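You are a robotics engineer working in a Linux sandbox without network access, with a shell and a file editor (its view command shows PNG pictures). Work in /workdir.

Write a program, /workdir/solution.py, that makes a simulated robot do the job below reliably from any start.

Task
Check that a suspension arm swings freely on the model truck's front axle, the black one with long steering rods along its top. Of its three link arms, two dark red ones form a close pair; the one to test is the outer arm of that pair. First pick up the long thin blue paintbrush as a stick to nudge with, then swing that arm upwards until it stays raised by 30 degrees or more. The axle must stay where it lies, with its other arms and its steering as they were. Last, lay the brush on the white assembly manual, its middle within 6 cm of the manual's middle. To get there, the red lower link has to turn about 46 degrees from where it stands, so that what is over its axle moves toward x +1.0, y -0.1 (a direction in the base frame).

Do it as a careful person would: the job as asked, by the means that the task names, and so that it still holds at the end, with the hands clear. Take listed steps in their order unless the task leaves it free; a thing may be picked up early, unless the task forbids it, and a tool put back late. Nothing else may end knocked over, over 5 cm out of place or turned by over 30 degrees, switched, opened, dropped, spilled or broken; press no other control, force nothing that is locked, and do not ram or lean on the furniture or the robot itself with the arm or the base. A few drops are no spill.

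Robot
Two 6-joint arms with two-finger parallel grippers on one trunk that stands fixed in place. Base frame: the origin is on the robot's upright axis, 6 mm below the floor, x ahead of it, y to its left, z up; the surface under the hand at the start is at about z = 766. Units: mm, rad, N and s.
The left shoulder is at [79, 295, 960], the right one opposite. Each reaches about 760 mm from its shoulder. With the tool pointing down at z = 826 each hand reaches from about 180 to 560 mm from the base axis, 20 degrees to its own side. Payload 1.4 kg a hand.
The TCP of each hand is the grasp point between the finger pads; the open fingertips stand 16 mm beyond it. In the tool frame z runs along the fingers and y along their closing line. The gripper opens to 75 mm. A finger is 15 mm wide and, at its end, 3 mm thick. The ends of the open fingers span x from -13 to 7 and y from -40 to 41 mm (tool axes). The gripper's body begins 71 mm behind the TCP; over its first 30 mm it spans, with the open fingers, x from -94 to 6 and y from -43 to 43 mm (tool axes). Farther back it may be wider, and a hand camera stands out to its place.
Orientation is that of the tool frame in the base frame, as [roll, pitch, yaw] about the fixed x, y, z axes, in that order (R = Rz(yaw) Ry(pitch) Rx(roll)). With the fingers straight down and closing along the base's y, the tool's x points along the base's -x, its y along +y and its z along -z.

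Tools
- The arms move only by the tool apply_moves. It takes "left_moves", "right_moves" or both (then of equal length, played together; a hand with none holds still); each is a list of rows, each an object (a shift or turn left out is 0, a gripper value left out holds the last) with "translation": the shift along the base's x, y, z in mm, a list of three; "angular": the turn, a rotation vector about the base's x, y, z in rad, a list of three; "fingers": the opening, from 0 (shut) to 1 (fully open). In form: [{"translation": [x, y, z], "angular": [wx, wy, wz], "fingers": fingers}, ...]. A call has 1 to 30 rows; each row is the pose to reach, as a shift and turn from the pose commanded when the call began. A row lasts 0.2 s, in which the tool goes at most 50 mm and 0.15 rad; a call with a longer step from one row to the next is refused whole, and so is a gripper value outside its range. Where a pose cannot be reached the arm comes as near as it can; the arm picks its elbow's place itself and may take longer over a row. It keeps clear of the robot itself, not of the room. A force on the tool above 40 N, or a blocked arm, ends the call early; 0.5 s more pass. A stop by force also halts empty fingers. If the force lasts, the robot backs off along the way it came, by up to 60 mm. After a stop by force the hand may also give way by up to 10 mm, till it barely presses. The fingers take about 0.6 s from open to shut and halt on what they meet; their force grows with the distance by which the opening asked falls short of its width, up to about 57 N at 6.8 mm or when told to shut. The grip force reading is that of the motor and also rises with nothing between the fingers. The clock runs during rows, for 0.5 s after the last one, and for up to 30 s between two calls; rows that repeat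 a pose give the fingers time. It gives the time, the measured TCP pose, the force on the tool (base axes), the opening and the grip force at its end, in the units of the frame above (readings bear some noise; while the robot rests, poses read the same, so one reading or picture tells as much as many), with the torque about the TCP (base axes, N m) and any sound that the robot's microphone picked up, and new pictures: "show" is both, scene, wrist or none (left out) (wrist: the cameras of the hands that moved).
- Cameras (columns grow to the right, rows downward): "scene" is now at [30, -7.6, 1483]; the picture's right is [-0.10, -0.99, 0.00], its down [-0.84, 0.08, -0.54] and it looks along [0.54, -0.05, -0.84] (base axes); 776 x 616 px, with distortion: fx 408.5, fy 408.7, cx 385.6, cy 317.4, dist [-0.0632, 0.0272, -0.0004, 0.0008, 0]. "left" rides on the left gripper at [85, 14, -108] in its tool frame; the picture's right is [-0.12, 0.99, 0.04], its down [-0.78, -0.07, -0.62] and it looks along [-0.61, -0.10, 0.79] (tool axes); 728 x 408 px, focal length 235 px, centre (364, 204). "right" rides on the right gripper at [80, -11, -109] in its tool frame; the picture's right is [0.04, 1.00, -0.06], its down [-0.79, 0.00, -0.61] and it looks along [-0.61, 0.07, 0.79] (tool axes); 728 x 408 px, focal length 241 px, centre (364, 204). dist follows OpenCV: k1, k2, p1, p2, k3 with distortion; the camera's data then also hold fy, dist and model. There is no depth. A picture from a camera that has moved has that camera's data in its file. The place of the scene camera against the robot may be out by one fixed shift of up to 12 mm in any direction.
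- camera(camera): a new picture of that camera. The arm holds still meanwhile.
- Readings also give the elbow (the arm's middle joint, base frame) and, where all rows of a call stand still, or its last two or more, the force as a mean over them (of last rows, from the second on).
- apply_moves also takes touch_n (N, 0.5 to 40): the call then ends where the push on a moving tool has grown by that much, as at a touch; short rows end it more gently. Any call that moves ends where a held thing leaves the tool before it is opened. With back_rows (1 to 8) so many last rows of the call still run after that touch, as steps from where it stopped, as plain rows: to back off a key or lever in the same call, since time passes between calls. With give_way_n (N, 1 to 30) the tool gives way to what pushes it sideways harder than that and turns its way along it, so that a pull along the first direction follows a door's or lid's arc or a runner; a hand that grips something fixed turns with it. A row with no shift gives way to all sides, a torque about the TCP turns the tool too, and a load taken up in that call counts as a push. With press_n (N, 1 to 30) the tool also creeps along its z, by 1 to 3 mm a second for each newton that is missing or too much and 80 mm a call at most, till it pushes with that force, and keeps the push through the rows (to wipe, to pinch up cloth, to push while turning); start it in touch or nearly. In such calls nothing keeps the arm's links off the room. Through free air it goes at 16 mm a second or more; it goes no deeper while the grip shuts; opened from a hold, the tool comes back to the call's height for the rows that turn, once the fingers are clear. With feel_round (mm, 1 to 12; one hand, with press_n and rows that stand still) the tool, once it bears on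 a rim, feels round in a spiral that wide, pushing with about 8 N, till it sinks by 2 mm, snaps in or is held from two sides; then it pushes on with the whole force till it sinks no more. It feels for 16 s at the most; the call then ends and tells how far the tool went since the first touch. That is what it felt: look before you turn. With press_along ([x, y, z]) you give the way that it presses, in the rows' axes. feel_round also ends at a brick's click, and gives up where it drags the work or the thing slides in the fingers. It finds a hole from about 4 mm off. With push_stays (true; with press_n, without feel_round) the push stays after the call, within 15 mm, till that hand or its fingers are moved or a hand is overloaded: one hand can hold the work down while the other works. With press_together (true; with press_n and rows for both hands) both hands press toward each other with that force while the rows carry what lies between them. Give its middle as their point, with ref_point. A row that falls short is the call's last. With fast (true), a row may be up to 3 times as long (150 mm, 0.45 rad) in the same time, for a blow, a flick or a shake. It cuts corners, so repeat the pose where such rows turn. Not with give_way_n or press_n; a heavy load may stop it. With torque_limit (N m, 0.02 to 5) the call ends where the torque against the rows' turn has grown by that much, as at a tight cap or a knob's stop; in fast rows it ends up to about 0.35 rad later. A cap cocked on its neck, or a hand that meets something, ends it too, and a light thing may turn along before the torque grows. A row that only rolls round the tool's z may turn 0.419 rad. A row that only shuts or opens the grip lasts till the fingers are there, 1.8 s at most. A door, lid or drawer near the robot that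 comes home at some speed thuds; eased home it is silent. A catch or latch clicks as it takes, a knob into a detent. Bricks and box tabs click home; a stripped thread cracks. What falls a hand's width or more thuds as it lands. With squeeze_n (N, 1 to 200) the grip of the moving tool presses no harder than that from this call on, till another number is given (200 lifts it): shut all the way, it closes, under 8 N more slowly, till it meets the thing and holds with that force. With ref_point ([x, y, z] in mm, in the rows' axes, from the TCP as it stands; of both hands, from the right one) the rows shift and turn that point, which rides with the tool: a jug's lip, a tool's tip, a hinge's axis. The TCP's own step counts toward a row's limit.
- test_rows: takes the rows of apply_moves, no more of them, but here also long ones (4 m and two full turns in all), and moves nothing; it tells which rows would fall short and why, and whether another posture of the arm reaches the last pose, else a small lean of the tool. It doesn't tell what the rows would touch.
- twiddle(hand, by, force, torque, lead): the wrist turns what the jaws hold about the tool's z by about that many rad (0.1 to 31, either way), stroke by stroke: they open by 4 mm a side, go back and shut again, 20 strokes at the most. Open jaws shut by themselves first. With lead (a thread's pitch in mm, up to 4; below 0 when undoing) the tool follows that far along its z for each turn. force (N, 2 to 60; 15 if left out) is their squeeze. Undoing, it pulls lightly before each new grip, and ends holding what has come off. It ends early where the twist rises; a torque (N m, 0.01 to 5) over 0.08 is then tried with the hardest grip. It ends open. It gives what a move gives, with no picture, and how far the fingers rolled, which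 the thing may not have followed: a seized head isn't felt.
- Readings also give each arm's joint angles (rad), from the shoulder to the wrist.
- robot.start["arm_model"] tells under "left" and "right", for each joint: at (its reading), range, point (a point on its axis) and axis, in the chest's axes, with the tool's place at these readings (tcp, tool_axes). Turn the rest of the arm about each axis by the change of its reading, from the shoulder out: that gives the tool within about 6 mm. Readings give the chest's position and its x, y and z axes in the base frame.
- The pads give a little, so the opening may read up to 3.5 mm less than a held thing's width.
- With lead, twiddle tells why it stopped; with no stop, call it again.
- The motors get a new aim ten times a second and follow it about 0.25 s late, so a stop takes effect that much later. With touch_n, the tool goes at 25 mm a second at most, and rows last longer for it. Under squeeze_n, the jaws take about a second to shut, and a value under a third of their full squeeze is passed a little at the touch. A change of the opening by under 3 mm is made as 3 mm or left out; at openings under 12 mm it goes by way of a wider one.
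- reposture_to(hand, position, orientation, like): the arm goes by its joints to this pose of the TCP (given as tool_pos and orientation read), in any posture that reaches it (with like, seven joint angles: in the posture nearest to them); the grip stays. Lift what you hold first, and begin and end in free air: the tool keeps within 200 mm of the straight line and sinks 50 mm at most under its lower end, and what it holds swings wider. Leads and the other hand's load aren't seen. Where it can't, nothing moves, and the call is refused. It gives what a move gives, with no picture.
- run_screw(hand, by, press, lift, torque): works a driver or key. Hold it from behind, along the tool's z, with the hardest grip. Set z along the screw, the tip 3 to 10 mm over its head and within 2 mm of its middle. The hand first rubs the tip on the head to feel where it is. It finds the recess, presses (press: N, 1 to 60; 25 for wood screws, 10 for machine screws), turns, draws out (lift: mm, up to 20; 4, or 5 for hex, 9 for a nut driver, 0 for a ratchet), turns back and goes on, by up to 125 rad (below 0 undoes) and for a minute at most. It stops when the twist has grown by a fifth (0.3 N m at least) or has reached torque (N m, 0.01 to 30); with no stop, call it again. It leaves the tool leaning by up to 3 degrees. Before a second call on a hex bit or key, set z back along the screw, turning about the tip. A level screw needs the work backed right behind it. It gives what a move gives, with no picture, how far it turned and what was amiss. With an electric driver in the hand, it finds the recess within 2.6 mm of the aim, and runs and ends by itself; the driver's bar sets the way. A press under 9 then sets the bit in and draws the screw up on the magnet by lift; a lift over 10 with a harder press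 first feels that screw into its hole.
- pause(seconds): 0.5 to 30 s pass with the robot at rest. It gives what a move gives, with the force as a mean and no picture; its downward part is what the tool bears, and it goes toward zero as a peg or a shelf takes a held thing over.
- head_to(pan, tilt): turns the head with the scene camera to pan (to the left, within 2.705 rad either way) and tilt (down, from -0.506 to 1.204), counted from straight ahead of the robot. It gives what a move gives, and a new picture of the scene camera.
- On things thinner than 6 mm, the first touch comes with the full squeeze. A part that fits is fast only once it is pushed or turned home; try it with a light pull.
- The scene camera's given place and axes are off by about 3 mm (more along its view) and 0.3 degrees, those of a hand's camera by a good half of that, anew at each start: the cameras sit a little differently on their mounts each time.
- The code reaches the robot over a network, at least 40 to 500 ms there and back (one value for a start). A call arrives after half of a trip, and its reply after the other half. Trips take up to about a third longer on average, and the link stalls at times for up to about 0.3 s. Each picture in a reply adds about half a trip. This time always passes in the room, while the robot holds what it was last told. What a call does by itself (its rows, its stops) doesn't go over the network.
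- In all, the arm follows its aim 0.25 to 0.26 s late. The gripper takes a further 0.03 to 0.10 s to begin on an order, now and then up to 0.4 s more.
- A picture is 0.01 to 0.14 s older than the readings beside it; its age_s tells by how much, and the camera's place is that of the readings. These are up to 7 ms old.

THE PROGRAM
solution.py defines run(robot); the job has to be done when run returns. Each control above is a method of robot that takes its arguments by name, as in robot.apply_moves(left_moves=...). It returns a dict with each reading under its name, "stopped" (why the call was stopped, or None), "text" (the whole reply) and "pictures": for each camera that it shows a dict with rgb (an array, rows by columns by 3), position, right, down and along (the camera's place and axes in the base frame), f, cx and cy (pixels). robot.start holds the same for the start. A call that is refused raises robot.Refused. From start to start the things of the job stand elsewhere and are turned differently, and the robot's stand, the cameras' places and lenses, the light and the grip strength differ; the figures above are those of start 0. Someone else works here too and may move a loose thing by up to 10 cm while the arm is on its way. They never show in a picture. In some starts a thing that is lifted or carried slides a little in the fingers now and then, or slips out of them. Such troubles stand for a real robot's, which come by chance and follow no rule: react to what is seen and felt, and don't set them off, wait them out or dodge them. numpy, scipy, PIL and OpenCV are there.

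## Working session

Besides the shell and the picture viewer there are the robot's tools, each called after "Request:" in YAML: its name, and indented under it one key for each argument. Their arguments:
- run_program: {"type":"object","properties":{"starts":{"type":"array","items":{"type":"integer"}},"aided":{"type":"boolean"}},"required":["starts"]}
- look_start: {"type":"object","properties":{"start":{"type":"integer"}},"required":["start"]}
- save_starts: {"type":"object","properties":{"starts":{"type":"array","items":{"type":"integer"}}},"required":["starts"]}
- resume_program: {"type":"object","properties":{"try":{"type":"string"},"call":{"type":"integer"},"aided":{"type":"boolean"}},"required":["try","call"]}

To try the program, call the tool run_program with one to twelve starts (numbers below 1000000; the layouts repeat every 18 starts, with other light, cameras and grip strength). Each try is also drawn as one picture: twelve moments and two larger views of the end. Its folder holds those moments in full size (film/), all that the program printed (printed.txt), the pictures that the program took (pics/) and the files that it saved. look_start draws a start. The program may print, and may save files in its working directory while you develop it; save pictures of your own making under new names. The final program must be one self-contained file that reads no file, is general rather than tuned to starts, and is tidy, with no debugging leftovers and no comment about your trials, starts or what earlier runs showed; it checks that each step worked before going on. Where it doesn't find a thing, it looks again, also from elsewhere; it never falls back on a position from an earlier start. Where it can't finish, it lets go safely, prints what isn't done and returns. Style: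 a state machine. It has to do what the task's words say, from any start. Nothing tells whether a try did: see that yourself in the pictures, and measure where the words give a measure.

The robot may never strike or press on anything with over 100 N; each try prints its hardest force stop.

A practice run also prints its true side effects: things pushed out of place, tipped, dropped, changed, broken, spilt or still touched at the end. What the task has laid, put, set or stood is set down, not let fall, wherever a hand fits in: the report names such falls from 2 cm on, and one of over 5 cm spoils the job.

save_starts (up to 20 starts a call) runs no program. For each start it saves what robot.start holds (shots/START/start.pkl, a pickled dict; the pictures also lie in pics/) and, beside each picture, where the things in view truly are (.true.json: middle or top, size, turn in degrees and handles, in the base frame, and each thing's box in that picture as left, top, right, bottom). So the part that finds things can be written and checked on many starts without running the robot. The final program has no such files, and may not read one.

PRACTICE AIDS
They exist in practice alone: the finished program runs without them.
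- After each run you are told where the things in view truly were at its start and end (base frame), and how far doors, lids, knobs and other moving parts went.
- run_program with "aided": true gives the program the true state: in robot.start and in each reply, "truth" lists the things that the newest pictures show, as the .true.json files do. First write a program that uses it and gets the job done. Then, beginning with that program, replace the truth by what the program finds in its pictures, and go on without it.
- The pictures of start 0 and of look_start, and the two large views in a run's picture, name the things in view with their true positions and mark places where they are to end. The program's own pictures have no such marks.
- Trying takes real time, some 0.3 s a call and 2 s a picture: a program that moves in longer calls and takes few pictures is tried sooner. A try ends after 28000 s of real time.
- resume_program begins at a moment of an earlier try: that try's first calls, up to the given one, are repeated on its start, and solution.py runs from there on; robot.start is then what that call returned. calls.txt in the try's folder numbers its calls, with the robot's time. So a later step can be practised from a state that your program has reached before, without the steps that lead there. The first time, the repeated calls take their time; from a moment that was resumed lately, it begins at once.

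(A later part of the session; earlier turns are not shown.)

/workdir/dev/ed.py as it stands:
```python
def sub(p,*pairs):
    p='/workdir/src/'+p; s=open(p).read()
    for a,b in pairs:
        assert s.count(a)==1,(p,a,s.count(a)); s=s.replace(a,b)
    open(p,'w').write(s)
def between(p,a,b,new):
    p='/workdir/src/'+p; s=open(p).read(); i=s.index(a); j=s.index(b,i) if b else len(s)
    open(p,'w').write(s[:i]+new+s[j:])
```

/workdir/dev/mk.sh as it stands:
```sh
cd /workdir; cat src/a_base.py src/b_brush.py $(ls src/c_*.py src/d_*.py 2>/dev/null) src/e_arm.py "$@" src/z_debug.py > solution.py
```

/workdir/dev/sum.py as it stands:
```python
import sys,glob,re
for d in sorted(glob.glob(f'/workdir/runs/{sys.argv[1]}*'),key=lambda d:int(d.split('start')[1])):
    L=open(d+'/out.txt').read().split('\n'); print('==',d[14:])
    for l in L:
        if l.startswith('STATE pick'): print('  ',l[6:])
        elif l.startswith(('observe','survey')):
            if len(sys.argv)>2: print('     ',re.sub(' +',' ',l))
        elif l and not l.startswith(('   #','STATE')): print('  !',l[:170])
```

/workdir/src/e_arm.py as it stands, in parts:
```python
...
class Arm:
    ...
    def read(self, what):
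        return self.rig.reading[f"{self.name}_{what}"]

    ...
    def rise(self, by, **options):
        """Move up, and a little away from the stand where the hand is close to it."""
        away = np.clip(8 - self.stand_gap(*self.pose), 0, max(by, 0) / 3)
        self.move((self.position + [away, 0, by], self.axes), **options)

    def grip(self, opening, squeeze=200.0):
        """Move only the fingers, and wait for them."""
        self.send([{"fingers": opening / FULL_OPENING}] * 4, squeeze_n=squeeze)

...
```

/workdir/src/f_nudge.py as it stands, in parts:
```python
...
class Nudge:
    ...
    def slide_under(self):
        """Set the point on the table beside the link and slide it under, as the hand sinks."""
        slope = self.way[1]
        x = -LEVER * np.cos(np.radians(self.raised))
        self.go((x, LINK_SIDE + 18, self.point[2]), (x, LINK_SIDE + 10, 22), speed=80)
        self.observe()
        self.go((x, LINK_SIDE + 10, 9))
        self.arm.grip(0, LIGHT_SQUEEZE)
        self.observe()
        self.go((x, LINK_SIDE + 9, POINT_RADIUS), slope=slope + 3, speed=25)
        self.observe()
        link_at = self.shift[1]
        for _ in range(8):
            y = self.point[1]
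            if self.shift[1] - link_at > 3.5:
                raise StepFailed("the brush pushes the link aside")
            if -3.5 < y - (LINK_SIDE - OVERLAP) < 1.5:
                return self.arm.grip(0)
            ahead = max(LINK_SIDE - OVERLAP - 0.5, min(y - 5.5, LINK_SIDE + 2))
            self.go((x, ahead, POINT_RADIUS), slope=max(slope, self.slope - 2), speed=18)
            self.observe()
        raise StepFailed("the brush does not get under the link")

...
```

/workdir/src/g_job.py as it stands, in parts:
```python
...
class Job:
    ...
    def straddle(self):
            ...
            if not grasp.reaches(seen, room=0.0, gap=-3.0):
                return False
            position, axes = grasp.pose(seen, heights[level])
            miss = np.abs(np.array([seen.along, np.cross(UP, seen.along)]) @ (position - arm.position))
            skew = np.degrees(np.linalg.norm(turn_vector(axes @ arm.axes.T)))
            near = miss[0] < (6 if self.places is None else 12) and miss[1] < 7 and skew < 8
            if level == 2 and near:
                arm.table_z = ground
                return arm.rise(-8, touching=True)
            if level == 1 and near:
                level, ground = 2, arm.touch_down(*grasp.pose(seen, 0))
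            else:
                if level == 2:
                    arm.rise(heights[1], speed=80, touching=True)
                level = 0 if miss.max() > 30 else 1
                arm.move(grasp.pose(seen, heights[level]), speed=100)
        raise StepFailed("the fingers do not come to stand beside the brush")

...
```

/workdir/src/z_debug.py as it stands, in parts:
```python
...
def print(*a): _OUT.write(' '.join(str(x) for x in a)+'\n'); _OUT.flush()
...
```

```bash
cd /workdir && python - <<'E'
exec(open('dev/ed.py').read())
sub('g_job.py',("                return arm.rise(-8, touching=True)\n","                arm.rise(-8, touching=True)\n                return True\n"))
sub('f_nudge.py',("                return self.arm.grip(0)\n","                self.arm.grip(0)\n                return\n"))
E
bash dev/mk.sh src/f_nudge.py src/g_job.py; sed -n 1,30p runs/014_start14/out.txt | cut -c1-150
```

```text
STATE look_round
   #1 l t 3.0 at [268.9 468.5 977. ] err [-1.1 -1.5 -3. ] [-0.1  0.4 -0.3] F [-1.6, -1.5, -0.8] w 75.0 0.2 B [238.0, -77.0, 762.0] yaw -99.0 z [757.0,
   #2 r t 7.3 at [ 269.5 -471.8  980. ] err [-0.5 -1.8  0. ] [-0.5  0.1 -0.1] F [0.3, 0.9, -1.3] w 75.0 0.1 B [238.0, -77.0, 762.0] yaw -99.0 z [757.0
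   #3 pic scene
STATE pick_up left d81 True lean 14 0.0 stick brush [241.5 -82.3 768.7] -99
   #5 l t 17.5 at [246.3 -46.9 854. ] err [-1.  -1.9  1.3] [-0.   0.3 -0.1] F [0.1, 0.2, 1.9] w 36.0 0.0 B [238.0, -77.0, 762.0] yaw -99.0 z [757.0, 7
   #6 pic left
   #7 l t 19.3 at [233.9 -68.1 813.8] err [ 2.5 -2.6  3.1] [-0.6 -0.5  0.2] F [-1.5, 6.4, 0.7] w 36.0 0.1 B [238.0, -77.0, 762.0] yaw -99.0 z [757.0, 
   #8 pic left
   #9 l t 21.6 at [229.7 -65.1 775.9] err [-0.2  0.6  5.2] [ 0.  -0.3  0.2] F [0.4, -0.7, 2.8] w 36.0 0.2 B [238.0, -77.0, 762.0] yaw -99.0 z [757.0, 
   #10 l t 23.1 at [230.2 -65.4 774.8] err [ 0.3  0.3 16.1] [ 0.1 -0.5 -0.2] F [-0.7, 1.7, 6.7] w 35.9 0.0 B [238.0, -77.0, 762.0] yaw -99.0 z [757.0,
   #11 pic left
   #12 l t 24.5 at [231.  -64.6 775. ] err [0.8 0.8 8.2] [ 0.2 -0.4 -0.1] F [0.8, -3.3, 4.8] w 35.9 0.0 B [238.0, -77.0, 762.0] yaw -99.0 z [757.0, 76
STATE pick_up right d118 False lean 0 0  brush [ 219.4 -100.7  760.8] -101
   #14 l t 32.4 at [270.6 471.  979.4] err [ 0.6  1.  -0.6] [0.4 0.  0.2] F [4.0, 2.1, 1.6] w 36.0 0.0 B [238.0, -77.0, 762.0] yaw -99.0 z [757.0, 767
   #16 r t 39.6 at [ 214.5 -116.1  849.2] err [-2.3 -1.2 -0.8] [-0.   0.5  0.5] F [-0.4, 0.0, 1.5] w 36.0 0.0 B [238.0, -77.0, 762.0] yaw -99.0 z [757
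   #17 pic right
   #18 r t 41.2 at [230.2 -88.4 849.1] err [-0.2 -0.3 -0.9] [-0.1  0.2 -0. ] F [-0.7, -2.6, -1.8] w 36.0 0.1 B [238.0, -77.0, 762.0] yaw -99.0 z [757.
   #19 pic right
   #20 r t 42.9 at [227.3 -88.1 808.8] err [-2.  -1.5  0.8] [ 0.1  0.1 -0.1] F [-0.4, -1.0, 2.1] w 36.0 0.0 B [238.0, -77.0, 762.0] yaw -99.0 z [757.0
   #21 pic right
   #22 r t 45.2 at [228.4 -88.  774.1] err [-0.7  0.7  6.1] [ 0.1  0.1 -0.5] F [-1.6, -0.7, 10.1] w 36.0 0.0 B [238.0, -77.0, 762.0] yaw -99.0 z [757.
   #23 r t 46.7 at [228.2 -87.8 773.3] err [-0.9  0.9 17.3] [-0.2  0.3 -0.2] F [-2.7, -1.8, 17.7] w 36.0 0.1 B [238.0, -77.0, 762.0] yaw -99.0 z [757.
   #24 pic right
   #25 r t 48.1 at [228.6 -87.9 773.7] err [ 0.4 -0.1  8.4] [ 0.   0.1 -0.2] F [-1.8, -2.5, 9.9] w 36.0 0.2 B [238.0, -77.0, 762.0] yaw -99.0 z [757.0
STATE pick_up left d81 True lean 14 0.0 stick brush [232.6 -74.4 761.9] -101
   #26 r t 54.2 at [ 270.5 -469.7  978.9] err [ 0.5  0.3 -1.1] [ 0.4  0.7 -0.1] F [-3.6, 2.6, -2.2] w 36.0 0.0 B [238.0, -77.0, 762.0] yaw -99.0 z [75
   #28 l t 61.9 at [239.2 -37.6 843.2] err [-0.6 -0.2 -1.6] [-0.   0.3 -0.1] F [-0.4, 1.6, 1.0] w 36.0 0.2 B [238.0, -77.0, 762.0] yaw -99.0 z [757.0,
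   #29 pic left
   #30 l t 63.7 at [230.2 -64.2 803.1] err [0.4 0.5 0.3] [-0.2  0.2 -0.5] F [-1.1, 6.4, 0.6] w 36.0 0.0 B [238.0, -77.0, 762.0] yaw -99.0 z [757.0, 76
```

Request:
run_program:
  starts: [14,2,7,13]
  aided: true

```text
start 14: the program ran to its end; ended at 767 s after 483 calls; force stops 0; side effects: none; picture: runs/015_start14/film.png
truly, at the start (base frame, mm): grease brush middle [238.0, -77.0, 762.0], turned -99.0 degrees; red lower link middle [498.0, 266.0, 765.0], turned to -0.8 degrees (shut 0.0, open 53.0); assembly manual middle [473.0, -259.0, 760.0], turned -89.0 degrees; loop strap length middle [556.0, 2.0, 814.0], turned to -0.0 degrees (shut 0.0, open 75.0); loop strap length middle [554.0, 8.0, 809.0], turned to -0.0 degrees (shut 0.0, open 75.0); loop strap length middle [552.0, 11.0, 800.0], turned to -0.1 degrees (shut 0.0, open 75.0); link bracket middle [527.0, 6.0, 762.0], turned -40.0 degrees; loop strap length middle [550.0, 11.0, 790.0], turned to -0.1 degrees (shut 0.0, open 75.0); loop strap length middle [550.0, 11.0, 777.0], turned to -0.0 degrees (shut 0.0, open 75.0); servo lead middle [511.0, 66.0, 762.0]; manual page middle [473.0, -259.0, 763.0], its own corners [[332.0, -155.0, 764.0], [337.0, -370.0, 763.0], [615.0, -363.0, 763.0], [610.0, -149.0, 764.0]], 100% lying open; hook strap length middle [598.0, -20.0, 820.0], turned to -0.0 degrees (shut 0.0, open 75.0); hook strap middle [604.0, -23.0, 836.0], turned to -0.0 degrees (shut 0.0, open 75.0); hook strap length middle [591.0, -18.0, 803.0], turned to -0.0 degrees (shut 0.0, open 75.0); red upper link middle [500.0, 240.0, 775.0], turned to -0.6 degrees (shut 0.0, open 55.0); battery tray middle [563.0, 21.0, 780.0], turned -124.0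 degrees
truly, at the end (base frame, mm): grease brush middle [479.0, -263.0, 768.0], turned -178.0 degrees; red lower link middle [519.0, 263.0, 806.0], turned to 53.0 degrees (shut 0.0, open 53.0); assembly manual middle [473.0, -259.0, 760.0], turned -89.0 degrees; steering wheel middle [410.0, -690.0, 904.0], turned to -0.0 degrees (shut 0.0, open 35.0); receiver box middle [410.0, -582.0, 783.0], turned -83.0 degrees; upper case spine middle [467.0, 448.0, 765.0], turned to 0.1 degrees (shut 0.0, open 100.0); bit handle middle [492.0, 426.0, 774.0], turned 130.0 degrees; tool case middle [510.0, 397.0, 767.0], turned -50.0 degrees; tool case lid middle [511.0, 394.0, 762.0], turned to 0.2 degrees (shut 0.0, open 100.0); throttle trigger middle [422.0, -732.0, 860.0], turned to -0.0 degrees (shut 0.0, open 22.0); hex bit middle [526.0, 419.0, 770.0], turned 130.0 degrees; hex bit middle [533.0, 410.0, 770.0], turned 130.0 degrees; radio transmitter middle [446.0, -726.0, 865.0], turned -166.0 degrees; servo horn middle [560.0, -475.0, 800.0], turned to 25.0 degrees (shut 0.0, open 90.0); hex bit middle [541.0, 402.0, 770.0], turned 130.0 degrees; spare servo middle [551.0, -473.0, 777.0], turned -47.0 degrees
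truly, parts that move: red lower link turns from 0 (shut) to 53 (open) degrees: -0.8 at the start, -0.8 to 53 on the way, 53 at the end; loop strap length turns from 0 (shut) to 75 (open) degrees: -0 at the start, -0 to -0 on the way, -0 at the end; loop strap length turns from 0 (shut) to 75 (open) degrees: -0 at the start, -0 to -0 on the way, -0 at the end; loop strap length turns from 0 (shut) to 75 (open) degrees: -0.1 at the start, -0.1 to -0.1 on the way, -0.1 at the end; loop strap length turns from 0 (shut) to 75 (open) degrees: -0.1 at the start, -0.1 to -0.1 on the way, -0.1 at the end; loop strap length turns from 0 (shut) to 75 (open) degrees: -0 at the start, -0 to -0 on the way, -0 at the end; hook strap length turns from 0 (shut) to 75 (open) degrees: -0 at the start, -0 to -0 on the way, -0 at the end; hook strap turns from 0 (shut) to 75 (open) degrees: -0 at the start, -0 to -0 on the way, -0 at the end

start 2: the program ran to its end; ended at 626 s after 318 calls; force stops 0; side effects: none; picture: runs/015_start2/film.png
truly, at the start (base frame, mm): grease brush middle [254.0, 111.0, 762.0], turned -111.0 degrees; red lower link middle [424.0, 327.0, 765.0], turned to -0.8 degrees (shut 0.0, open 53.0); assembly manual middle [464.0, -162.0, 760.0], turned 1.0 degrees; tool case middle [416.0, 458.0, 766.0], turned -76.0 degrees; tool case lid middle [416.0, 455.0, 762.0], turned to 0.2 degrees (shut 0.0, open 100.0); bit handle middle [413.0, 491.0, 773.0], turned 104.0 degrees; hex bit middle [446.0, 438.0, 769.0], turned 104.0 degrees; hex bit middle [449.0, 428.0, 769.0], turned 104.0 degrees; hex bit middle [445.0, 449.0, 769.0], turned 104.0 degrees; hex bit middle [442.0, 459.0, 769.0], turned 104.0 degrees; hex bit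 middle [453.0, 417.0, 769.0], turned 104.0 degrees; hex bit middle [440.0, 470.0, 769.0], turned 104.0 degrees; red upper link middle [431.0, 302.0, 775.0], turned to -0.6 degrees (shut 0.0, open 55.0); upper case spine middle [401.0, 520.0, 764.0], turned to 0.2 degrees (shut 0.0, open 100.0); right front stub shaft middle [485.0, 394.0, 774.0], turned to 0.0 degrees (shut 0.0, open 360.0); right steering knuckle middle [488.0, 378.0, 778.0], turned to 0.0 degrees (shut 0.0, open 32.0)
truly, at the end (base frame, mm): grease brush middle [467.0, -155.0, 768.0], turned -94.0 degrees; red lower link middle [438.0, 325.0, 802.0], turned to 45.8 degrees (shut 0.0, open 53.0); assembly manual middle [464.0, -162.0, 760.0], turned 1.0 degrees; bit handle middle [413.0, 491.0, 773.0], turned 104.0 degrees; upper case spine middle [401.0, 520.0, 764.0], turned to 0.2 degrees (shut 0.0, open 100.0); tool case middle [416.0, 458.0, 766.0], turned -76.0 degrees; tool case lid middle [416.0, 455.0, 762.0], turned to 0.2 degrees (shut 0.0, open 100.0); hex bit middle [440.0, 470.0, 769.0], turned 104.0 degrees; hex bit middle [442.0, 459.0, 769.0], turned 104.0 degrees; hex bit middle [445.0, 449.0, 769.0], turned 104.0 degrees; hex bit middle [446.0, 438.0, 769.0], turned 104.0 degrees; hex bit middle [449.0, 428.0, 769.0], turned 104.0 degrees; hex bit middle [453.0, 417.0, 769.0], turned 104.0 degrees; radio switch middle [534.0, -603.0, 943.0], turned to -24.0 degrees (shut -24.0, open 24.0); right steering knuckle middle [482.0, 376.0, 778.0], turned to 0.3 degrees (shut 0.0, open 32.0); red upper link middle [430.0, 297.0, 774.0], turned to -1.8 degrees (shut 0.0, open 55.0)
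truly, parts that move: red lower link turns from 0 (shut) to 53 (open) degrees: -0.8 at the start, -0.8 to 45.8 on the way, 45.8 at the end; tool case lid turns from 0 (shut) to 100 (open) degrees: 0.2 at the start, 0.2 to 0.2 on the way, 0.2 at the end; red upper link turns from 0 (shut) to 55 (open) degrees: -0.6 at the start, -1.8 to -0.6 on the way, -1.8 at the end; upper case spine turns from 0 (shut) to 100 (open) degrees: 0.2 at the start, 0.2 to 0.2 on the way, 0.2 at the end; right front stub shaft turns from 0 (shut) to 360 (open) degrees: 0 at the start, 0 to 0 on the way, 0 at the end; right steering knuckle turns from 0 (shut) to 32 (open) degrees: 0 at the start, 0 to 0.3 on the way, 0.3 at the end; loop strap length turns from 0 (shut) to 75 (open) degrees: -0 at the start, -0.1 to -0 on the way, -0 at the end; radio switch turns from -24 (shut) to 24 (open) degrees: -24 at the start, -24 to -24 on the way, -24 at the end

start 7: the program ran to its end; ended at 298 s after 185 calls; force stops 0; side effects: none; picture: runs/015_start7/film.png
truly, at the start (base frame, mm): grease brush middle [183.0, 44.0, 757.0], turned 113.0 degrees; red lower link middle [493.0, 282.0, 760.0], turned to -0.8 degrees (shut 0.0, open 53.0); assembly manual middle [537.0, -230.0, 755.0], turned 86.0 degrees; link bracket middle [502.0, -51.0, 757.0], turned -29.0 degrees; loop strap middle [526.0, 31.0, 798.0], turned to -0.0 degrees (shut 0.0, open 75.0); loop strap length middle [532.0, 41.0, 805.0], turned to -0.0 degrees (shut 0.0, open 75.0); loop strap length middle [537.0, 50.0, 809.0], turned to -0.0 degrees (shut 0.0, open 75.0); hook strap middle [563.0, 8.0, 830.0], turned to -0.0 degrees (shut 0.0, open 75.0); hook strap length middle [560.0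, 13.0, 815.0], turned to -0.0 degrees (shut 0.0, open 75.0); hook strap length middle [556.0, 20.0, 798.0], turned to -0.0 degrees (shut 0.0, open 75.0); hook strap length middle [554.0, 24.0, 784.0], turned to -0.0 degrees (shut 0.0, open 75.0); red upper link middle [495.0, 257.0, 769.0], turned to -0.6 degrees (shut 0.0, open 55.0); hook strap length middle [554.0, 27.0, 772.0], turned to -0.0 degrees (shut 0.0, open 75.0); front lower link middle [493.0, 220.0, 767.0], turned to -0.7 degrees (shut 0.0, open 45.0); hex bit middle [472.0, 383.0, 765.0], turned 23.0 degrees; drag link middle [559.0, 214.0, 801.0], turned to 0.4 degrees (shut 0.0, open -70.0)
truly, at the end (base frame, mm): grease brush middle [555.0, -222.0, 762.0], turned 130.0 degrees; red lower link middle [513.0, 280.0, 800.0], turned to 51.0 degrees (shut 0.0, open 53.0); assembly manual middle [537.0, -230.0, 755.0], turned 86.0 degrees; steering wheel middle [402.0, -675.0, 899.0], turned to -0.0 degrees (shut 0.0, open 35.0); bind button middle [462.0, -556.0, 770.0], slid to -0.0 (shut 0.0, open 2.0); hex bit middle [473.0, 392.0, 765.0], turned 25.0 degrees; receiver box middle [473.0, -529.0, 778.0], turned -134.0 degrees; hex bit middle [483.0, 398.0, 765.0], turned 25.0 degrees; hex bit middle [493.0, 404.0, 765.0], turned 25.0 degrees; servo horn middle [520.0, -411.0, 795.0], turned to 25.0 degrees (shut 0.0, open 90.0); tool case middle [508.0, 439.0, 762.0], turned -155.0 degrees; radio transmitter middle [444.0, -703.0, 859.0], turned -156.0 degrees; hex bit middle [505.0, 407.0, 765.0], turned 25.0 degrees; tool case lid middle [505.0, 438.0, 757.0], turned to 0.2 degrees (shut 0.0, open 100.0); spare servo middle [511.0, -410.0, 771.0], turned -47.0 degrees; hex bit middle [515.0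, 413.0, 765.0], turned 25.0 degrees
truly, parts that move: red lower link turns from 0 (shut) to 53 (open) degrees: -0.8 at the start, -0.8 to 51 on the way, 51 at the end; loop strap turns from 0 (shut) to 75 (open) degrees: -0 at the start, -0 to -0 on the way, -0 at the end; loop strap length turns from 0 (shut) to 75 (open) degrees: -0 at the start, -0 to -0 on the way, -0 at the end; loop strap length turns from 0 (shut) to 75 (open) degrees: -0 at the start, -0 to -0 on the way, -0 at the end; hook strap turns from 0 (shut) to 75 (open) degrees: -0 at the start, -0 to -0 on the way, -0 at the end; hook strap length turns from 0 (shut) to 75 (open) degrees: -0 at the start, -0 to -0 on the way, -0 at the end; hook strap length turns from 0 (shut) to 75 (open) degrees: -0 at the start, -0 to -0 on the way, -0 at the end; hook strap length turns from 0 (shut) to 75 (open) degrees: -0 at the start, -0 to -0 on the way, -0 at the end

start 13: the program ran to its end; ended at 569 s after 357 calls; force stops 0; side effects: none; picture: runs/015_start13/film.png
truly, at the start (base frame, mm): grease brush middle [238.0, -38.0, 770.0], turned -163.0 degrees; red lower link middle [467.0, 249.0, 774.0], turned to -0.8 degrees (shut 0.0, open 53.0); assembly manual middle [456.0, -276.0, 768.0], turned 77.0 degrees; red upper link middle [470.0, 223.0, 783.0], turned to -0.6 degrees (shut 0.0, open 55.0); front lower link middle [470.0, 187.0, 780.0], turned to -0.6 degrees (shut 0.0, open 45.0); tie rod middle [541.0, 202.0, 810.0], turned to -0.0 degrees (shut 0.0, open 33.0); drag link middle [536.0, 183.0, 815.0], turned to 0.4 degrees (shut 0.0, open -70.0); right steering knuckle middle [538.0, 289.0, 786.0], turned to 0.0 degrees (shut 0.0, open 32.0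); front axle middle [529.0, 204.0, 783.0], turned 87.0 degrees; right front stub shaft middle [538.0, 306.0, 782.0], turned to 0.0 degrees (shut 0.0, open 360.0); link bracket middle [423.0, -47.0, 770.0], turned -107.0 degrees; left steering knuckle middle [530.0, 117.0, 786.0], turned to 0.0 degrees (shut 0.0, open 32.0); servo plug middle [514.0, 86.0, 769.0], turned 69.0 degrees; tool case middle [548.0, 427.0, 774.0], turned -56.0 degrees; tool case lid middle [549.0, 424.0, 770.0], turned to 0.2 degrees (shut 0.0, open 100.0); loop strap length middle [523.0, -41.0, 822.0], turned to -0.0 degrees (shut 0.0, open 75.0)
truly, at the end (base frame, mm): grease brush middle [468.0, -277.0, 776.0], turned 162.0 degrees; red lower link middle [479.0, 237.0, 810.0], turned to 46.1 degrees (shut 0.0, open 53.0); assembly manual middle [456.0, -276.0, 768.0], turned 77.0 degrees; receiver box middle [462.0, -573.0, 791.0], turned -33.0 degrees; receiver switch middle [468.0, -601.0, 791.0], turned to -24.0 degrees (shut -24.0, open 24.0); upper case spine middle [513.0, 479.0, 772.0], turned to 0.2 degrees (shut 0.0, open 100.0); bit handle middle [534.0, 456.0, 781.0], turned 124.0 degrees; radio transmitter middle [477.0, -722.0, 873.0], turned -64.0 degrees; steering wheel middle [450.0, -765.0, 912.0], turned to -0.0 degrees (shut 0.0, open 35.0); manual page middle [456.0, -276.0, 771.0], its own corners [[566.0, -413.0, 772.0], [616.0, -204.0, 771.0], [345.0, -140.0, 771.0], [296.0, -349.0, 772.0]], 100% lying open; tool case middle [548.0, 427.0, 774.0], turned -56.0 degrees; tool case lid middle [549.0, 424.0, 770.0], turned to 0.2 degrees (shut 0.0, open 100.0); hex bit middle [566.0, 446.0, 778.0], turned 124.0 degrees; hex bit middle [571.0, 436.0, 778.0], turned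 124.0 degrees; right steering knuckle middle [525.0, 286.0, 786.0], turned to 0.3 degrees (shut 0.0, open 32.0); hex bit middle [578.0, 428.0, 778.0], turned 124.0 degrees
truly, parts that move: red lower link turns from 0 (shut) to 53 (open) degrees: -0.8 at the start, -4.4 to 46.1 on the way, 46.1 at the end; red upper link turns from 0 (shut) to 55 (open) degrees: -0.6 at the start, -1.6 to -0.6 on the way, -1.6 at the end; front lower link turns from 0 (shut) to 45 (open) degrees: -0.6 at the start, -1.6 to -0.6 on the way, -1.6 at the end; tie rod turns from 0 (shut) to 33 (open) degrees: -0 at the start, -0.3 to -0 on the way, -0.3 at the end; drag link turns from 0 (shut) to -70 (open) degrees: 0.4 at the start, 0.4 to 1.2 on the way, 1.2 at the end; right steering knuckle turns from 0 (shut) to 32 (open) degrees: 0 at the start, 0 to 0.3 on the way, 0.3 at the end; right front stub shaft turns from 0 (shut) to 360 (open) degrees: 0 at the start, 0 to 0 on the way, 0 at the end; left steering knuckle turns from 0 (shut) to 32 (open) degrees: 0 at the start, 0 to 0.3 on the way, 0.3 at the end
```

```bash
cd /workdir && python dev/sum.py 015
```

```text
== 015_start2
   pick_up left d60 True lean 14 0.0 stick brush [252.1 114.  768.7] -111
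  ! raise_link: the brush does not get under the link
  ! raise_link: the link is not where it should be
  ! raise_link: the link is not raised enough
   pick_up left d60 True lean 14 0.0 stick brush [290.5  11.1 763. ] -82
  ! raise_link: the brush does not get under the link
  ! raise_link: the link is not where it should be
  ! raise_link: the link is not raised enough
   pick_up left d60 True lean 14 0.0 stick brush [288.9  10.3 763.8] -82
  ! raise_link: the link is not where it should be
  ! raise_link: the brush pushes the link aside
  ! raise_link: the link is not raised enough
   pick_up left d60 True lean 14 0.0 stick brush [289.6  10.7 764.1] -82
  ! raise_link: the link is not where it should be
  ! raise_link: the link is not where it should be
  ! raise_link: the link is not raised enough
   pick_up left d60 True lean 14 0.0 stick brush [288.    9.8 764.1] -82
  ! raise_link: the link is not where it should be
  ! put_down: the left arm was stopped: stopped in row 14 (left hand): the held thing left the tool; the commanded pose is now the measured one
   pick_up left d118 True lean 0 0  brush [288.6 225.1 764. ] 40
   pick_up right d118 False lean 0 0  brush [287.5  26.4 765. ] -81
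  ! Done: the arm stays raised by 46 degrees, and the brush lies 4 mm from the manual's middle.
== 015_start7
   pick_up left d45 False lean 0 -10  brush [186.1  51.2 768.7] 112
   pick_up left d83 True lean 14 0.0 stick brush [291.2 142.4 765.5] -87
  ! raise_link: the brush pushes the link aside
  ! raise_link: the brush pushes the link aside
  ! raise_link: the link is not raised enough
   pick_up left d83 True lean 14 0.0 stick brush [303.3  25.8 761. ] -77
  ! pick_up: the left arm was stopped: stopped in row 4 (left hand): the held thing left the tool; the commanded pose is now the measured one
   pick_up left d83 True lean 14 0.0 stick brush [309.7  28.2 761.2] -77
  ! raise_link: the left arm was stopped: stopped in row 7 (left hand): the held thing left the tool; the commanded pose is now the measured one
   pick_up left d83 True lean 14 0.0 stick brush [304.8  76.  761.1] -61
   pick_up right d118 False lean 0 0  brush [298.1  34.6 760.5] -76
  ! Done: the arm stays raised by 51 degrees, and the brush lies 21 mm from the manual's middle.
== 015_start13
   pick_up left d71 True lean 14 0.0 stick brush [240.7 -36.3 768.7] -163
  ! raise_link: the brush's point does not stick out of the fingers
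   pick_up left d71 True lean 14 0.0 stick brush [295.9   7.4 768.5] -82
  ! raise_link: the brush's point does not stick out of the fingers
   pick_up left d71 True lean 14 0.0 stick brush [294.5   8.4 768.3] -82
  ! raise_link: the link is not where it should be
  ! raise_link: the brush pushes the link aside
  ! raise_link: the link is not raised enough
   pick_up left d71 True lean 14 0.0 stick brush [293.6  13.1 768.3] -82
  ! raise_link: the left arm was stopped: stopped in row 15 (left hand): the held thing left the tool; the commanded pose is now the measured one
   pick_up left d71 True lean 14 0.0 stick brush [294.3 119.1 768.2] -16
  ! raise_link: the brush pushes the link aside
  ! raise_link: the brush pushes the link aside
  ! raise_link: the link is not raised enough
  ! put_down: the left arm was stopped: stopped in row 15 (left hand): the held thing left the tool; the commanded pose is now the measured one
   pick_up left d71 True lean 14 0.0 stick brush [302.5 211.9 768.8] 36
  ! raise_link: the left arm was stopped: stopped in row 7 (left hand): the held thing left the tool; the commanded pose is now the measured one
   pick_up left d71 True lean 14 0.0 stick brush [284.6 226.3 769.2] 52
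  ! raise_link: the brush pushes the link aside
  ! raise_link: the way leads out of the left arm's reach
   pick_up left d71 True lean 14 0.0 stick brush [293.4   8.9 769.3] -82
  ! raise_link: the way leads out of the left arm's reach
   pick_up left d71 True lean 14 0.0 stick brush [294.9   8.2 768.5] -82
   pick_up right d118 False lean 0 0  brush [295.1   6.3 768.3] -82
  ! Done: the arm stays raised by 46 degrees, and the brush lies 15 mm from the manual's middle.
== 015_start14
   pick_up left d81 True lean 14 0.0 stick brush [241.6 -81.8 768.7] -99
  ! raise_link: the left arm was stopped: stopped in row 1 (left hand): the held thing left the tool; the commanded pose is now the measured one
   pick_up left d81 True lean 14 0.0 stick brush [248.8 -76.3 764.7] -99
  ! raise_link: the brush pushes the link aside
  ! raise_link: the brush pushes the link aside
  ! raise_link: the link is not raised enough
   pick_up left d81 True lean 14 0.0 stick brush [297.9  25.1 764.9] -79
  ! raise_link: the left arm was stopped: stopped in row 5 (left hand): the held thing left the tool; the commanded pose is now the measured one
   pick_up left d81 True lean 14 0.0 stick brush [299.2  57.3 763.3] -71
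  ! raise_link: the brush pushes the link aside
  ! raise_link: the brush pushes the link aside
  ! raise_link: the link is not raised enough
   pick_up left d81 True lean 14 0.0 stick brush [300.1  25.2 762.8] -79
  ! raise_link: the brush pushes the link aside
  ! raise_link: the brush pushes the link aside
  ! raise_link: the link is not raised enough
   pick_up left d81 True lean 14 0.0 stick brush [294.8  29.  763.1] -79
  ! raise_link: the brush pushes the link aside
  ! raise_link: the brush pushes the link aside
  ! raise_link: the link is not raised enough
   pick_up left d81 True lean 14 0.0 stick brush [300.9  25.7 763.2] -78
  ! raise_link: the brush pushes the link aside
  ! raise_link: the brush pushes the link aside
  ! raise_link: the link is not raised enough
   pick_up left d81 True lean 14 0.0 stick brush [298.2  27.9 763.1] -79
  ! raise_link: the brush pushes the link aside
  ! raise_link: the brush pushes the link aside
  ! raise_link: the link is not raised enough
   pick_up left d81 True lean 14 0.0 stick brush [303.   20.7 763.2] -79
  ! raise_link: the link is not where it should be
   pick_up right d118 False lean 0 0  brush [300.5  26.  763.2] -78
  ! check_link: the hand's camera does not find the red links
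  ! check_link: the hand's camera does not find the red links
  ! check_link: the hand's camera does not find the red links
  ! check_link: the hand's camera does not find the red links
  ! check_link: the hand's camera does not find the red links
  ! check_link: the hand's camera does not find the red links
```

```bash
cd /workdir && cat > dev/seg.py <<'E'
import sys,re
L=open('/workdir/runs/%s/out.txt'%sys.argv[1]).read().split('\n'); a,b=map(int,sys.argv[2:4]); n=0
for l in L:
    m=re.match(r' +#(\d+)',l)
    if m: n=int(m[1])
    if a<=n<=b and ' pic ' not in l: print(re.sub(r' t [\d.]+','',re.sub(r'\.0\b','',re.sub(' +',' ',l))).replace(',','').replace('[ ','[').replace(' ]',']'))
E
python dev/seg.py 015_start14 8 62
```

```text
 #9 l at [229.1 -67.2 775.9] err [-0.8 -1.5 5.2] [-0.5 -0.3 0.1] F [-0.2 0 3.2] w 36 0.1 B [238 -77 762] yaw -99 z [757 767] L -0.8 [549 259 764] 0.09
 #10 l at [231.2 -66. 774.6] err [1.3 -0.3 15.9] [-0.4 -0.4 0.3] F [-4.7 6.2 7.1] w 35.9 0 B [238 -77 762] yaw -99 z [757 767] L -0.8 [549 259 764] 0.09
 #12 l at [231.3 -66.4 775.5] err [0.1 -0.4 8.9] [0. 0. 0.] F [-0.8 0.8 6.1] w 35.9 0 B [238 -77 762] yaw -99 z [757 767] L -0.8 [549 259 764] 0.09
 #14 l at [236.2 -62.7 803.] err [0.6 3.8 -2.4] [0.7 0.2 0.1] F [-1 0.7 -1.8] w 6.9 0 B [246 -73 778] yaw -100 z [759 798] L -0.8 [549 259 764] 0.09
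STATE raise_link
 #16 l at [237.2 -62.8 804.6] err [-259.7 -322. -62.7] [20.2 43.9 -148.6] F [-0.9 4.4 0.6] w 0 46.1 B [244 -71 762] yaw -99 z [756 768] L -0.8 [549 259 764] 0.09
raise_link: the left arm was stopped: stopped in row 1 (left hand): the held thing left the tool; the commanded pose is now the measured one
STATE recover
 #17 l at [237.6 -63.9 810.9] err [0.4 -1.1 -0.1] [0.1 -0. -0.] F [2.8 -5.3 -0.7] w 0 46.2 B [244 -71 762] yaw -99 z [756 768] L -0.8 [549 259 764] 0.09
STATE look_round
 #18 l at [267.3 470.1 978.8] err [-2.7 0.1 -1.2] [0. 0.1 0.3] F [3.3 2.3 1.7] w 0 45.9 B [244 -71 762] yaw -99 z [756 768] L -0.8 [549 259 764] 0.09
STATE pick_up left d81 True lean 14 0 stick brush [248.8 -76.3 764.7] -99
 #21 l at [253.2 -40.6 843.9] err [-1.4 -1.6 -0.7] [0. 0.4 -0.] F [-0.7 0.2 1.1] w 36 0.1 B [244 -71 762] yaw -99 z [756 768] L -0.8 [549 259 764] 0.09
 #23 l at [237.1 -58.8 803.9] err [0.4 -1. 1.3] [0. -0.4 0.2] F [-1.7 5.7 1.7] w 36 0.1 B [244 -71 762] yaw -99 z [756 768] L -0.8 [549 259 764] 0.09
 #25 l at [235.1 -58.5 775.] err [1.1 -0.8 12.4] [-0.2 -0.3 -0.] F [1 -0.6 6.4] w 35.9 0 B [244 -71 762] yaw -99 z [756 768] L -0.8 [549 259 764] 0.09
 #27 l at [235.4 -58.1 775.3] err [0.3 0.4 8.3] [0.2 -0. -0.] F [-1.5 3.1 4.2] w 36 0 B [244 -71 762] yaw -99 z [756 768] L -0.8 [549 259 764] 0.09
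 #29 l at [238.9 -57.1 801.2] err [-0.1 2.4 -3.5] [0.9 0.1 0.] F [2.5 -4.3 -2] w 5.8 60 B [249 -70 786] yaw -101 z [779 793] L -0.8 [549 259 764] 0.09
STATE raise_link
 #32 l at [500.1 258.7 867.2] err [0.4 -1.2 0.7] [-0.2 -0.2 -0.4] F [-6.6 0.8 -1.4] w 5.8 60.2 B [519 286 874] yaw 51 z [798 950] L -0.8 [549 259 764] 0.09
 #33 l at [500.6 260. 864.9] err [0.9 0.1 -1.6] [-0. -0.4 -0.1] F [-0.8 0.1 1.3] w 5.8 60.5 B [519 288 872] yaw 51 z [796 948] L -0.8 [549 259 764] 0.09
survey tip [-86. -46.8 45.6] slope 36 raised -0.1 out 82.5 TRUE tip [-79.4 -43.8 40.5] slope 41 raised 0
 #35 l at [534.8 319.9 843.2] err [-0.9 2.3 2.] [-0.2 0.1 0.3] F [-0.2 -0.1 3] w 5.8 60.2 B [552 348 849] yaw 56 z [774 924] L -0.8 [549 259 764] 0.09
observe tip [-51.7 11.9 25.8] slope 36 raised -0.1 out 81.3 TRUE tip [-46.1 14.3 18.5] slope 41 raised 0
 #37 l at [534. 319.4 826.2] err [0. -0.8 -0.4] [0. -0.3 0.1] F [0.3 -0.6 1.9] w 5.8 59.9 B [551 348 832] yaw 55 z [757 907] L -0.8 [549 259 764] 0.09
observe tip [-52.7 12.2 8.1] slope 36 raised -0.1 out 82 TRUE tip [-48.2 15.3 1.] slope 41 raised 0
 #40 l at [537.1 327. 804.2] err [-1.5 0.7 -0.2] [0.1 0.3 -0.1] F [-4.6 -0.7 1.7] w 6 19 B [558 356 803] yaw 55 z [756 850] L -0.8 [549 259 764] 0.09
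observe tip [-53.6 10.5 1.5] slope 25 raised -0.1 out 82 TRUE tip [-51. 8.2 0.5] slope 24 raised 0
 #42 l at [537.5 324.1 801.5] err [0. 1.9 -0.1] [0.2 0. 0.1] F [-3.8 0.9 1.2] w 6 18.3 B [558 357 799] yaw 55 z [756 842] L -0.8 [549 259 764] 0.09
observe tip [-53.7 9.2 1.6] slope 23 raised -0.1 out 82 TRUE tip [-51.9 7.7 0.5] slope 22 raised 0
 #44 l at [538. 318.5 797.4] err [-0.5 -0.6 -1.7] [-0.1 0.3 -0.1] F [-4.2 0.8 0.8] w 6 19 B [559 352 793] yaw 55 z [756 831] L -0.8 [549 259 764] 0.09
observe tip [-54. 2.9 1.6] slope 20 raised -0.1 out 82 TRUE tip [-51.4 1.1 0.] slope 19 raised 0
 #46 l at [537.1 314. 796.9] err [-0.4 1.4 -2.4] [-0.2 0.2 -0.4] F [6.6 0.7 -1] w 6 18.9 B [558 348 791] yaw 55 z [756 826] L -0.7 [549 259 764] 0.09
observe tip [-55.1 -3.4 1.1] slope 17 raised -0.1 out 83.5 TRUE tip [-52.5 -3.7 0.5] slope 17 raised 0.1
 #49 l at [538.4 332. 798.7] err [-1.2 -3.2 -1.2] [-0.3 0.4 -0.3] F [-2.6 -0.7 -0.8] w 5.8 60.2 B [560 362 793] yaw 54 z [758 828] L -0.6 [549 259 764] 0.09
 #50 l at [536.9 335.7 845.1] err [-2.7 0.5 -6.8] [-0. 1.1 -0.1] F [-0.4 0.1 -1.9] w 5.8 60.2 B [558 365 839] yaw 54 z [804 873] L -0.6 [549 259 764] 0.09
raise_link: the brush pushes the link aside
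 #51 l at [497.6 246.2 869.3] err [2.3 -1.8 2.5] [-0.4 -0.3 -0.4] F [4.5 -1.2 -0.3] w 5.8 60.4 B [520 283 872] yaw 54 z [810 934] L -0.6 [549 259 764] 0.09
survey tip [-86.8 -59.3 55.2] slope 33 raised 0.5 out 83.5 TRUE tip [-79.7 -60.1 54.5] slope 33 raised 0.2
 #53 l at [536.1 317.7 833.8] err [-1.4 1.7 -1.8] [0.2 0.4 0.] F [-0.6 1.6 2.4] w 5.8 59.9 B [556 352 837] yaw 57 z [777 896] L -0.6 [549 259 764] 0.09
observe tip [-50.2 9.1 21.8] slope 32 raised 0.5 out 83.3 TRUE tip [-46.4 8. 22.] slope 31 raised 0.2
 #55 l at [534.6 318.7 820.5] err [-0.4 -1.9 -0.4] [-0.3 0.2 -0.5] F [0.2 -1.2 1.9] w 5.8 60.4 B [556 349 823] yaw 54 z [764 881] L -0.6 [549 259 764] 0.09
observe tip [-52.9 9. 7.5] slope 31 raised 0.5 out 83.3 TRUE tip [-50.8 7. 8.] slope 30 raised 0.2
 #58 l at [536. 326.3 805.5] err [0.3 0.1 0.5] [0.3 0.2 0.1] F [4.1 -0.7 1.3] w 6 18.8 B [558 358 806] yaw 56 z [756 855] L -0.6 [549 259 764] 0.09
observe tip [-52. 12.3 1.6] slope 26 raised 0.5 out 83.3 TRUE tip [-49. 10.3 0.] slope 25 raised 0.2
 #60 l at [535.7 319.4 803.] err [0.8 -0.4 0.2] [0.2 -0.1 0.2] F [-2 1.2 1.9] w 5.9 18.3 B [557 355 802] yaw 56 z [756 849] L -0.6 [549 259 764] 0.09
observe tip [-52. 7.3 1.7] slope 24 raised 0.4 out 83.3 TRUE tip [-50.4 6. 0.] slope 24 raised 0.2
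```

```bash
cd /workdir && for s in 2 7 13 14; do echo == $s; grep -B4 "left the tool" runs/015_start$s/out.txt | grep -v " pic \|STATE" | sed -E 's/ +/ /g; s/\.0\b//g; s/err.*\] F/F/; s/ L .*//; s/the left arm was stopped//; s/; the comm.*//' ; done
```

```text
== 2
survey tip [-101.1 -112.5 76.9] slope 38 raised 46.1 out 58.2 TRUE tip [ -97.2 -107.3 76.5] slope 34 raised 46.6
 #277 l t 525 at [232.3 153.1 860.8] F [1.5, -1.6, 1] w 0 41.7 B [283, 215, 763] yaw 40 z [755, 770]
put_down: : stopped in row 14 (left hand): the held thing left the tool
== 7
 #91 l t 143.2 at [286.7 38.7 767.7] F [-2.3, 3, 6.5] w 35.8 0 B [298, 23, 757] yaw -78 z [750, 763]
 #93 l t 144.3 at [287. 38.6 767.9] F [-2.6, 4.1, 4] w 35.8 0 B [298, 23, 757] yaw -78 z [750, 763]
 #95 l t 147.8 at [289.3 36.4 797. ] F [0.4, 0.2, -2] w 0 44.5 B [305, 26, 757] yaw -78 z [750, 763]
pick_up: : stopped in row 4 (left hand): the held thing left the tool
--
 #108 l t 170.8 at [293.1 39.3 797.2] F [2.1, -0.9, -2.4] w 5.9 58.2 B [308, 23, 784] yaw -80 z [778, 791]
 #110 l t 173.3 at [264.5 99.2 813.5] F [-0.2, -0.1, -0.6] w 0 44.9 B [299, 74, 756] yaw -63 z [749, 764]
raise_link: : stopped in row 7 (left hand): the held thing left the tool
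== 13
 #148 l t 243.8 at [270.8 60. 811.6] F [1, -0.5, -2.3] w 4.4 53.3 B [284, 12, 787] yaw -82 z [760, 814]
 #150 l t 247.9 at [236.2 128.3 837. ] F [-0.8, 0.2, 0.1] w 0 37.3 B [286, 117, 770] yaw -16 z [764, 776]
raise_link: : stopped in row 15 (left hand): the held thing left the tool
--
raise_link: the link is not raised enough
 #205 l t 316.8 at [243.6 150.1 859.1] F [1, -1.6, -1.3] w 0 40.4 B [296, 206, 770] yaw 37 z [763, 777]
put_down: : stopped in row 15 (left hand): the held thing left the tool
--
 #217 l t 335.7 at [252.9 172.1 814.8] F [1.8, -0.2, -2.3] w 4.4 53.1 B [298, 205, 800] yaw 37 z [792, 808]
 #219 l t 337.8 at [264.3 185.6 842. ] F [-1.2, 1.3, -2.4] w 0 40.6 B [279, 219, 770] yaw 53 z [764, 776]
raise_link: : stopped in row 7 (left hand): the held thing left the tool
== 14
 #14 l t 28 at [236.2 -62.7 803. ] F [-1, 0.7, -1.8] w 6.9 0 B [246, -73, 778] yaw -100 z [759, 798]
 #16 l t 29.2 at [237.2 -62.8 804.6] F [-0.9, 4.4, 0.6] w 0 46.1 B [244, -71, 762] yaw -99 z [756, 768]
raise_link: : stopped in row 1 (left hand): the held thing left the tool
--
 #84 l t 141.4 at [278. 45.5 802. ] F [0, 1, -2.3] w 5.8 60.3 B [294, 30, 790] yaw -80 z [784, 796]
 #86 l t 143.7 at [264.2 88.6 812. ] F [0.7, 0.4, 0.2] w 0 46 B [292, 63, 762] yaw -71 z [757, 767]
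raise_link: : stopped in row 5 (left hand): the held thing left the tool
```

```bash
cd /workdir && python dev/seg.py 015_start2 10 66 | sed -E 's/ L (-?[0-9.]+) / L /; s/ yaw/ y/'
```

```text
 #10 l at [268. 166. 771.3] err [-0.4 -0.4 12.6] [0.5 -0.1 -0.1] F [-4.2 -0.2 15.1] w 36.3 0.9 B [254 111 762] y -111 z [757 767] L [475 330 764] -0.1
 #12 l at [267.8 165.9 771.5] err [-0.2 -0.1 8.2] [0.1 -0. -0.] F [-3 1.3 10.8] w 36 0.2 B [254 111 762] y -111 z [757 767] L [475 330 764] -0.1
 #14 l at [267.1 166.5 801.7] err [1.1 -0.9 0.4] [-0.4 -0.3 0.] F [-0.6 -0.1 -2.6] w 4.2 53.8 B [251 111 791] y -111 z [786 797] L [475 330 764] -0.1
STATE raise_link
 #17 l at [393.4 281.2 855.4] err [-0. 0.1 0.3] [-0.2 -0.3 -0.1] F [-3.8 0.3 0.3] w 4.2 53.6 B [391 333 883] y 93 z [812 953] L [475 330 764] -0.1
 #18 l at [391.7 281.7 853.4] err [-1.7 0.6 -1.7] [0.2 0.3 0.2] F [0.8 0.2 0.5] w 4.2 54 B [390 334 881] y 93 z [810 953] L [475 330 764] -0.1
survey tip [-92. -71.1 50.3] slope 45 raised -0.3 out 61.8 TRUE tip [-88.4 -75.5 54.] slope 38 raised 0
 #20 l at [421.9 368.9 825.] err [-0.4 -0.5 0.6] [-0.1 0.2 -0.] F [0.1 0.3 1.2] w 4.2 54.2 B [416 423 851] y 96 z [782 921] L [475 330 764] -0.1
observe tip [-54.4 11. 22.4] slope 44 raised -0.3 out 61 TRUE tip [-49. 8.8 26.] slope 37 raised 0
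 #22 l at [423.6 371.1 811.8] err [-0.7 0.4 0.1] [0.1 0.1 0.3] F [0.5 0.1 1.2] w 4.2 53.9 B [419 424 838] y 94 z [769 908] L [475 330 764] -0.1
observe tip [-50.7 13.7 8.7] slope 44 raised -0.3 out 61 TRUE tip [-50.6 9.6 13.] slope 37 raised 0
 #25 l at [420.6 377.9 796.3] err [1.7 1. 1.8] [0.4 -0.3 -0.1] F [1.4 0.4 2.3] w 4.8 18.2 B [415 431 821] y 95 z [757 885] L [475 330 764] -0.1
observe tip [-50.7 13.6 1.6] slope 34 raised -0.3 out 61 TRUE tip [-50.8 13. 1.5] slope 34 raised 0
 #27 l at [420.1 371.3 796.] err [1.2 1.4 1.5] [0.4 -0.3 -0.1] F [0.5 1.3 2.6] w 4.8 17.8 B [413 427 819] y 96 z [757 882] L [475 330 764] -0.1
observe tip [-51.1 8.8 1.6] slope 34 raised -0.3 out 61 TRUE tip [-51.6 8.2 1.] slope 33 raised 0
 #29 l at [419.2 368.8 795.1] err [0.3 1.9 0.9] [0.4 -0.3 0.2] F [0.2 1.2 1.6] w 4.8 18.5 B [412 425 818] y 97 z [757 879] L [475 330 764] -0.1
observe tip [-52.1 6.1 1.6] slope 32 raised -0.3 out 61 TRUE tip [-51.1 5.4 1.5] slope 32 raised 0
 #31 l at [421.2 365.9 794.8] err [2.1 1.5 1.6] [0.3 -0.4 0.2] F [-4.3 1.9 1.6] w 4.8 18.5 B [414 423 817] y 97 z [757 878] L [475 330 764] -0.1
observe tip [-50.6 2.4 1.7] slope 32 raised -0.3 out 61 TRUE tip [-49.3 2.9 1.] slope 32 raised 0
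 #33 l at [421.7 363.4 794.3] err [2. 2. 1.3] [0.5 -0.5 -0.] F [5 0.7 -0.9] w 4.8 18.3 B [415 421 815] y 96 z [757 874] L [475 330 764] -0.1
observe tip [-51.7 -0.2 1.6] slope 32 raised -0.3 out 61 TRUE tip [-50.2 -0.4 1.] slope 30 raised 0
 #35 l at [422.2 363.5 794.2] err [1.4 2.2 1.7] [0.5 0. 0.1] F [-4.1 0.4 1.3] w 4.8 18.8 B [416 421 816] y 96 z [757 874] L [475 330 764] -0.1
observe tip [-51.2 -0.5 2.1] slope 31 raised -0.3 out 61 TRUE tip [-49.2 -0.5 2.] slope 30 raised 0.1
 #37 l at [422.7 363.7 793.] err [2. 2.1 1.1] [0.5 -0.5 0.1] F [1.2 0.3 2.3] w 4.8 18.1 B [416 421 814] y 96 z [757 871] L [475 330 764] -0.1
observe tip [-50.2 -0.7 1.5] slope 31 raised -0.3 out 61 TRUE tip [-49.2 -1.4 1.5] slope 30 raised 0.1
 #39 l at [422.7 363.9 792.7] err [2.3 2. 1.4] [0.4 -0.4 0.2] F [2 0.9 1.8] w 4.8 18.2 B [416 422 813] y 96 z [757 869] L [475 330 764] -0.1
observe tip [-50.3 -0.9 1.6] slope 30 raised -0.3 out 61 TRUE tip [-49.1 -1. 1.5] slope 29 raised 0.1
 #41 l at [422.7 363.9 792.7] err [2.2 2. 1.2] [0.4 -0.3 0.2] F [1.6 1.1 1.6] w 4.8 18.4 B [416 422 813] y 96 z [757 869] L [475 330 764] -0.1
observe tip [-50.3 -1. 1.7] slope 30 raised -0.3 out 61 TRUE tip [-49.1 -1. 1.5] slope 29 raised 0.1
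 #44 l at [420.8 382.9 792.8] err [-0.5 -0.8 -1.] [0. -0.1 -0.3] F [3.3 -0.6 -1.6] w 4.2 54.3 B [415 439 812] y 95 z [757 866] L [475 330 764] -0.1
 #45 l at [423.7 383. 846.7] err [2.4 -0.7 0.9] [0.1 -0.6 -0.2] F [-0.6 -0.4 -3.6] w 4.2 54.4 B [418 440 865] y 95 z [811 920] L [475 330 764] -0.1
raise_link: the brush does not get under the link
 #46 l at [396.9 274.9 850.5] err [0.9 0.5 0.8] [0. -0.1 -0.2] F [-4.4 2 -0.4] w 4.2 54.1 B [393 331 876] y 96 z [812 940] L [475 330 764] -0.1
survey tip [-52.8 -88.8 57.5] slope 38 raised -10.9 out 61 TRUE tip [-81.1 -84.3 56.5] slope 34 raised 0.1
 #48 l at [390.2 378.1 813.6] err [-1. 0.2 -0.3] [-0. 0.1 -0.2] F [-0.3 1.1 2.9] w 4.2 53.6 B [397 435 838] y 84 z [776 899] L [475 330 764] -0.1
observe tip [-52.8 10.5 19.7] slope 36 raised -10.8 out 60.2 TRUE tip [-86.5 19.1 21.] slope 32 raised 0.1
 #50 l at [390.4 380.1 802.6] err [0.4 -0. -0.4] [-0. 0. 0.1] F [1.4 -0.9 2.3] w 4.2 54.1 B [397 436 826] y 85 z [765 888] L [475 330 764] -0.1
observe tip [-51.7 13.1 8.6] slope 36 raised -10.8 out 60.2 TRUE tip [-84.7 19.8 9.] slope 32 raised 0.1
 #54 l at [390.1 386.8 803.] err [0.3 0.7 0.5] [0. 0. -0.1] F [3.2 -0.8 -2.5] w 4.2 54 B [397 442 826] y 84 z [765 888] L [475 330 764] -0.1
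 #55 l at [392.2 384.7 850.3] err [2.4 -1.4 1.3] [-0.4 -0.4 0.] F [0.3 0.7 -3] w 4.2 54 B [399 442 871] y 84 z [814 929] L [475 330 764] -0.1
raise_link: the link is not where it should be
 #56 l at [363.7 281.5 847.7] err [-1.9 -0.5 -1.3] [-0.2 0.5 -0.3] F [-2.8 2.3 0.8] w 4.2 54.2 B [372 341 871] y 84 z [813 929] L [475 330 764] -0.1
survey tip [-123.6 -70.4 52.8] slope 37 raised 0.5 out 60.2 TRUE tip [-121.2 -74. 57.5] slope 30 raised 0.1
raise_link: the link is not raised enough
STATE recover
STATE put_down
 #59 l at [275. 70.8 798.6] err [0.6 0.5 0.] [-0.1 0.1 0.4] F [-1.5 3.6 0.3] w 4.2 54 B [289 12 778] y -81 z [751 804] L [475 330 764] -0.1
 #60 l at [276.1 69.2 771.9] err [1.7 -1.1 11.3] [0. -0.7 -0.2] F [-1.5 0.4 9.7] w 4.2 54.3 B [289 10 762] y -82 z [756 767] L [475 330 764] -0.1
 #61 l at [276. 69.9 772.9] err [-0.1 0.7 0.] [0.1 0. -0.1] F [1.4 -2.4 -2.1] w 4.2 53.6 B [289 11 762] y -82 z [756 767] L [475 330 764] -0.1
 #63 l at [277.7 69.9 833.8] err [-0.2 -0.2 0.3] [-0. -0.1 -0.3] F [-0.5 1.4 -1] w 24.3 0 B [289 11 762] y -82 z [757 767] L [475 330 764] -0.1
STATE look_round
 #64 l at [270.6 469.6 980.8] err [0.6 -0.4 0.8] [0.2 0.1 0.] F [0.7 -0.7 -2.2] w 24.3 0.1 B [289 11 762] y -82 z [757 767] L [475 330 764] -0.1
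STATE pick_up left d60 True lean 14 0 stick brush [290.5 11.1 763.] -82
```

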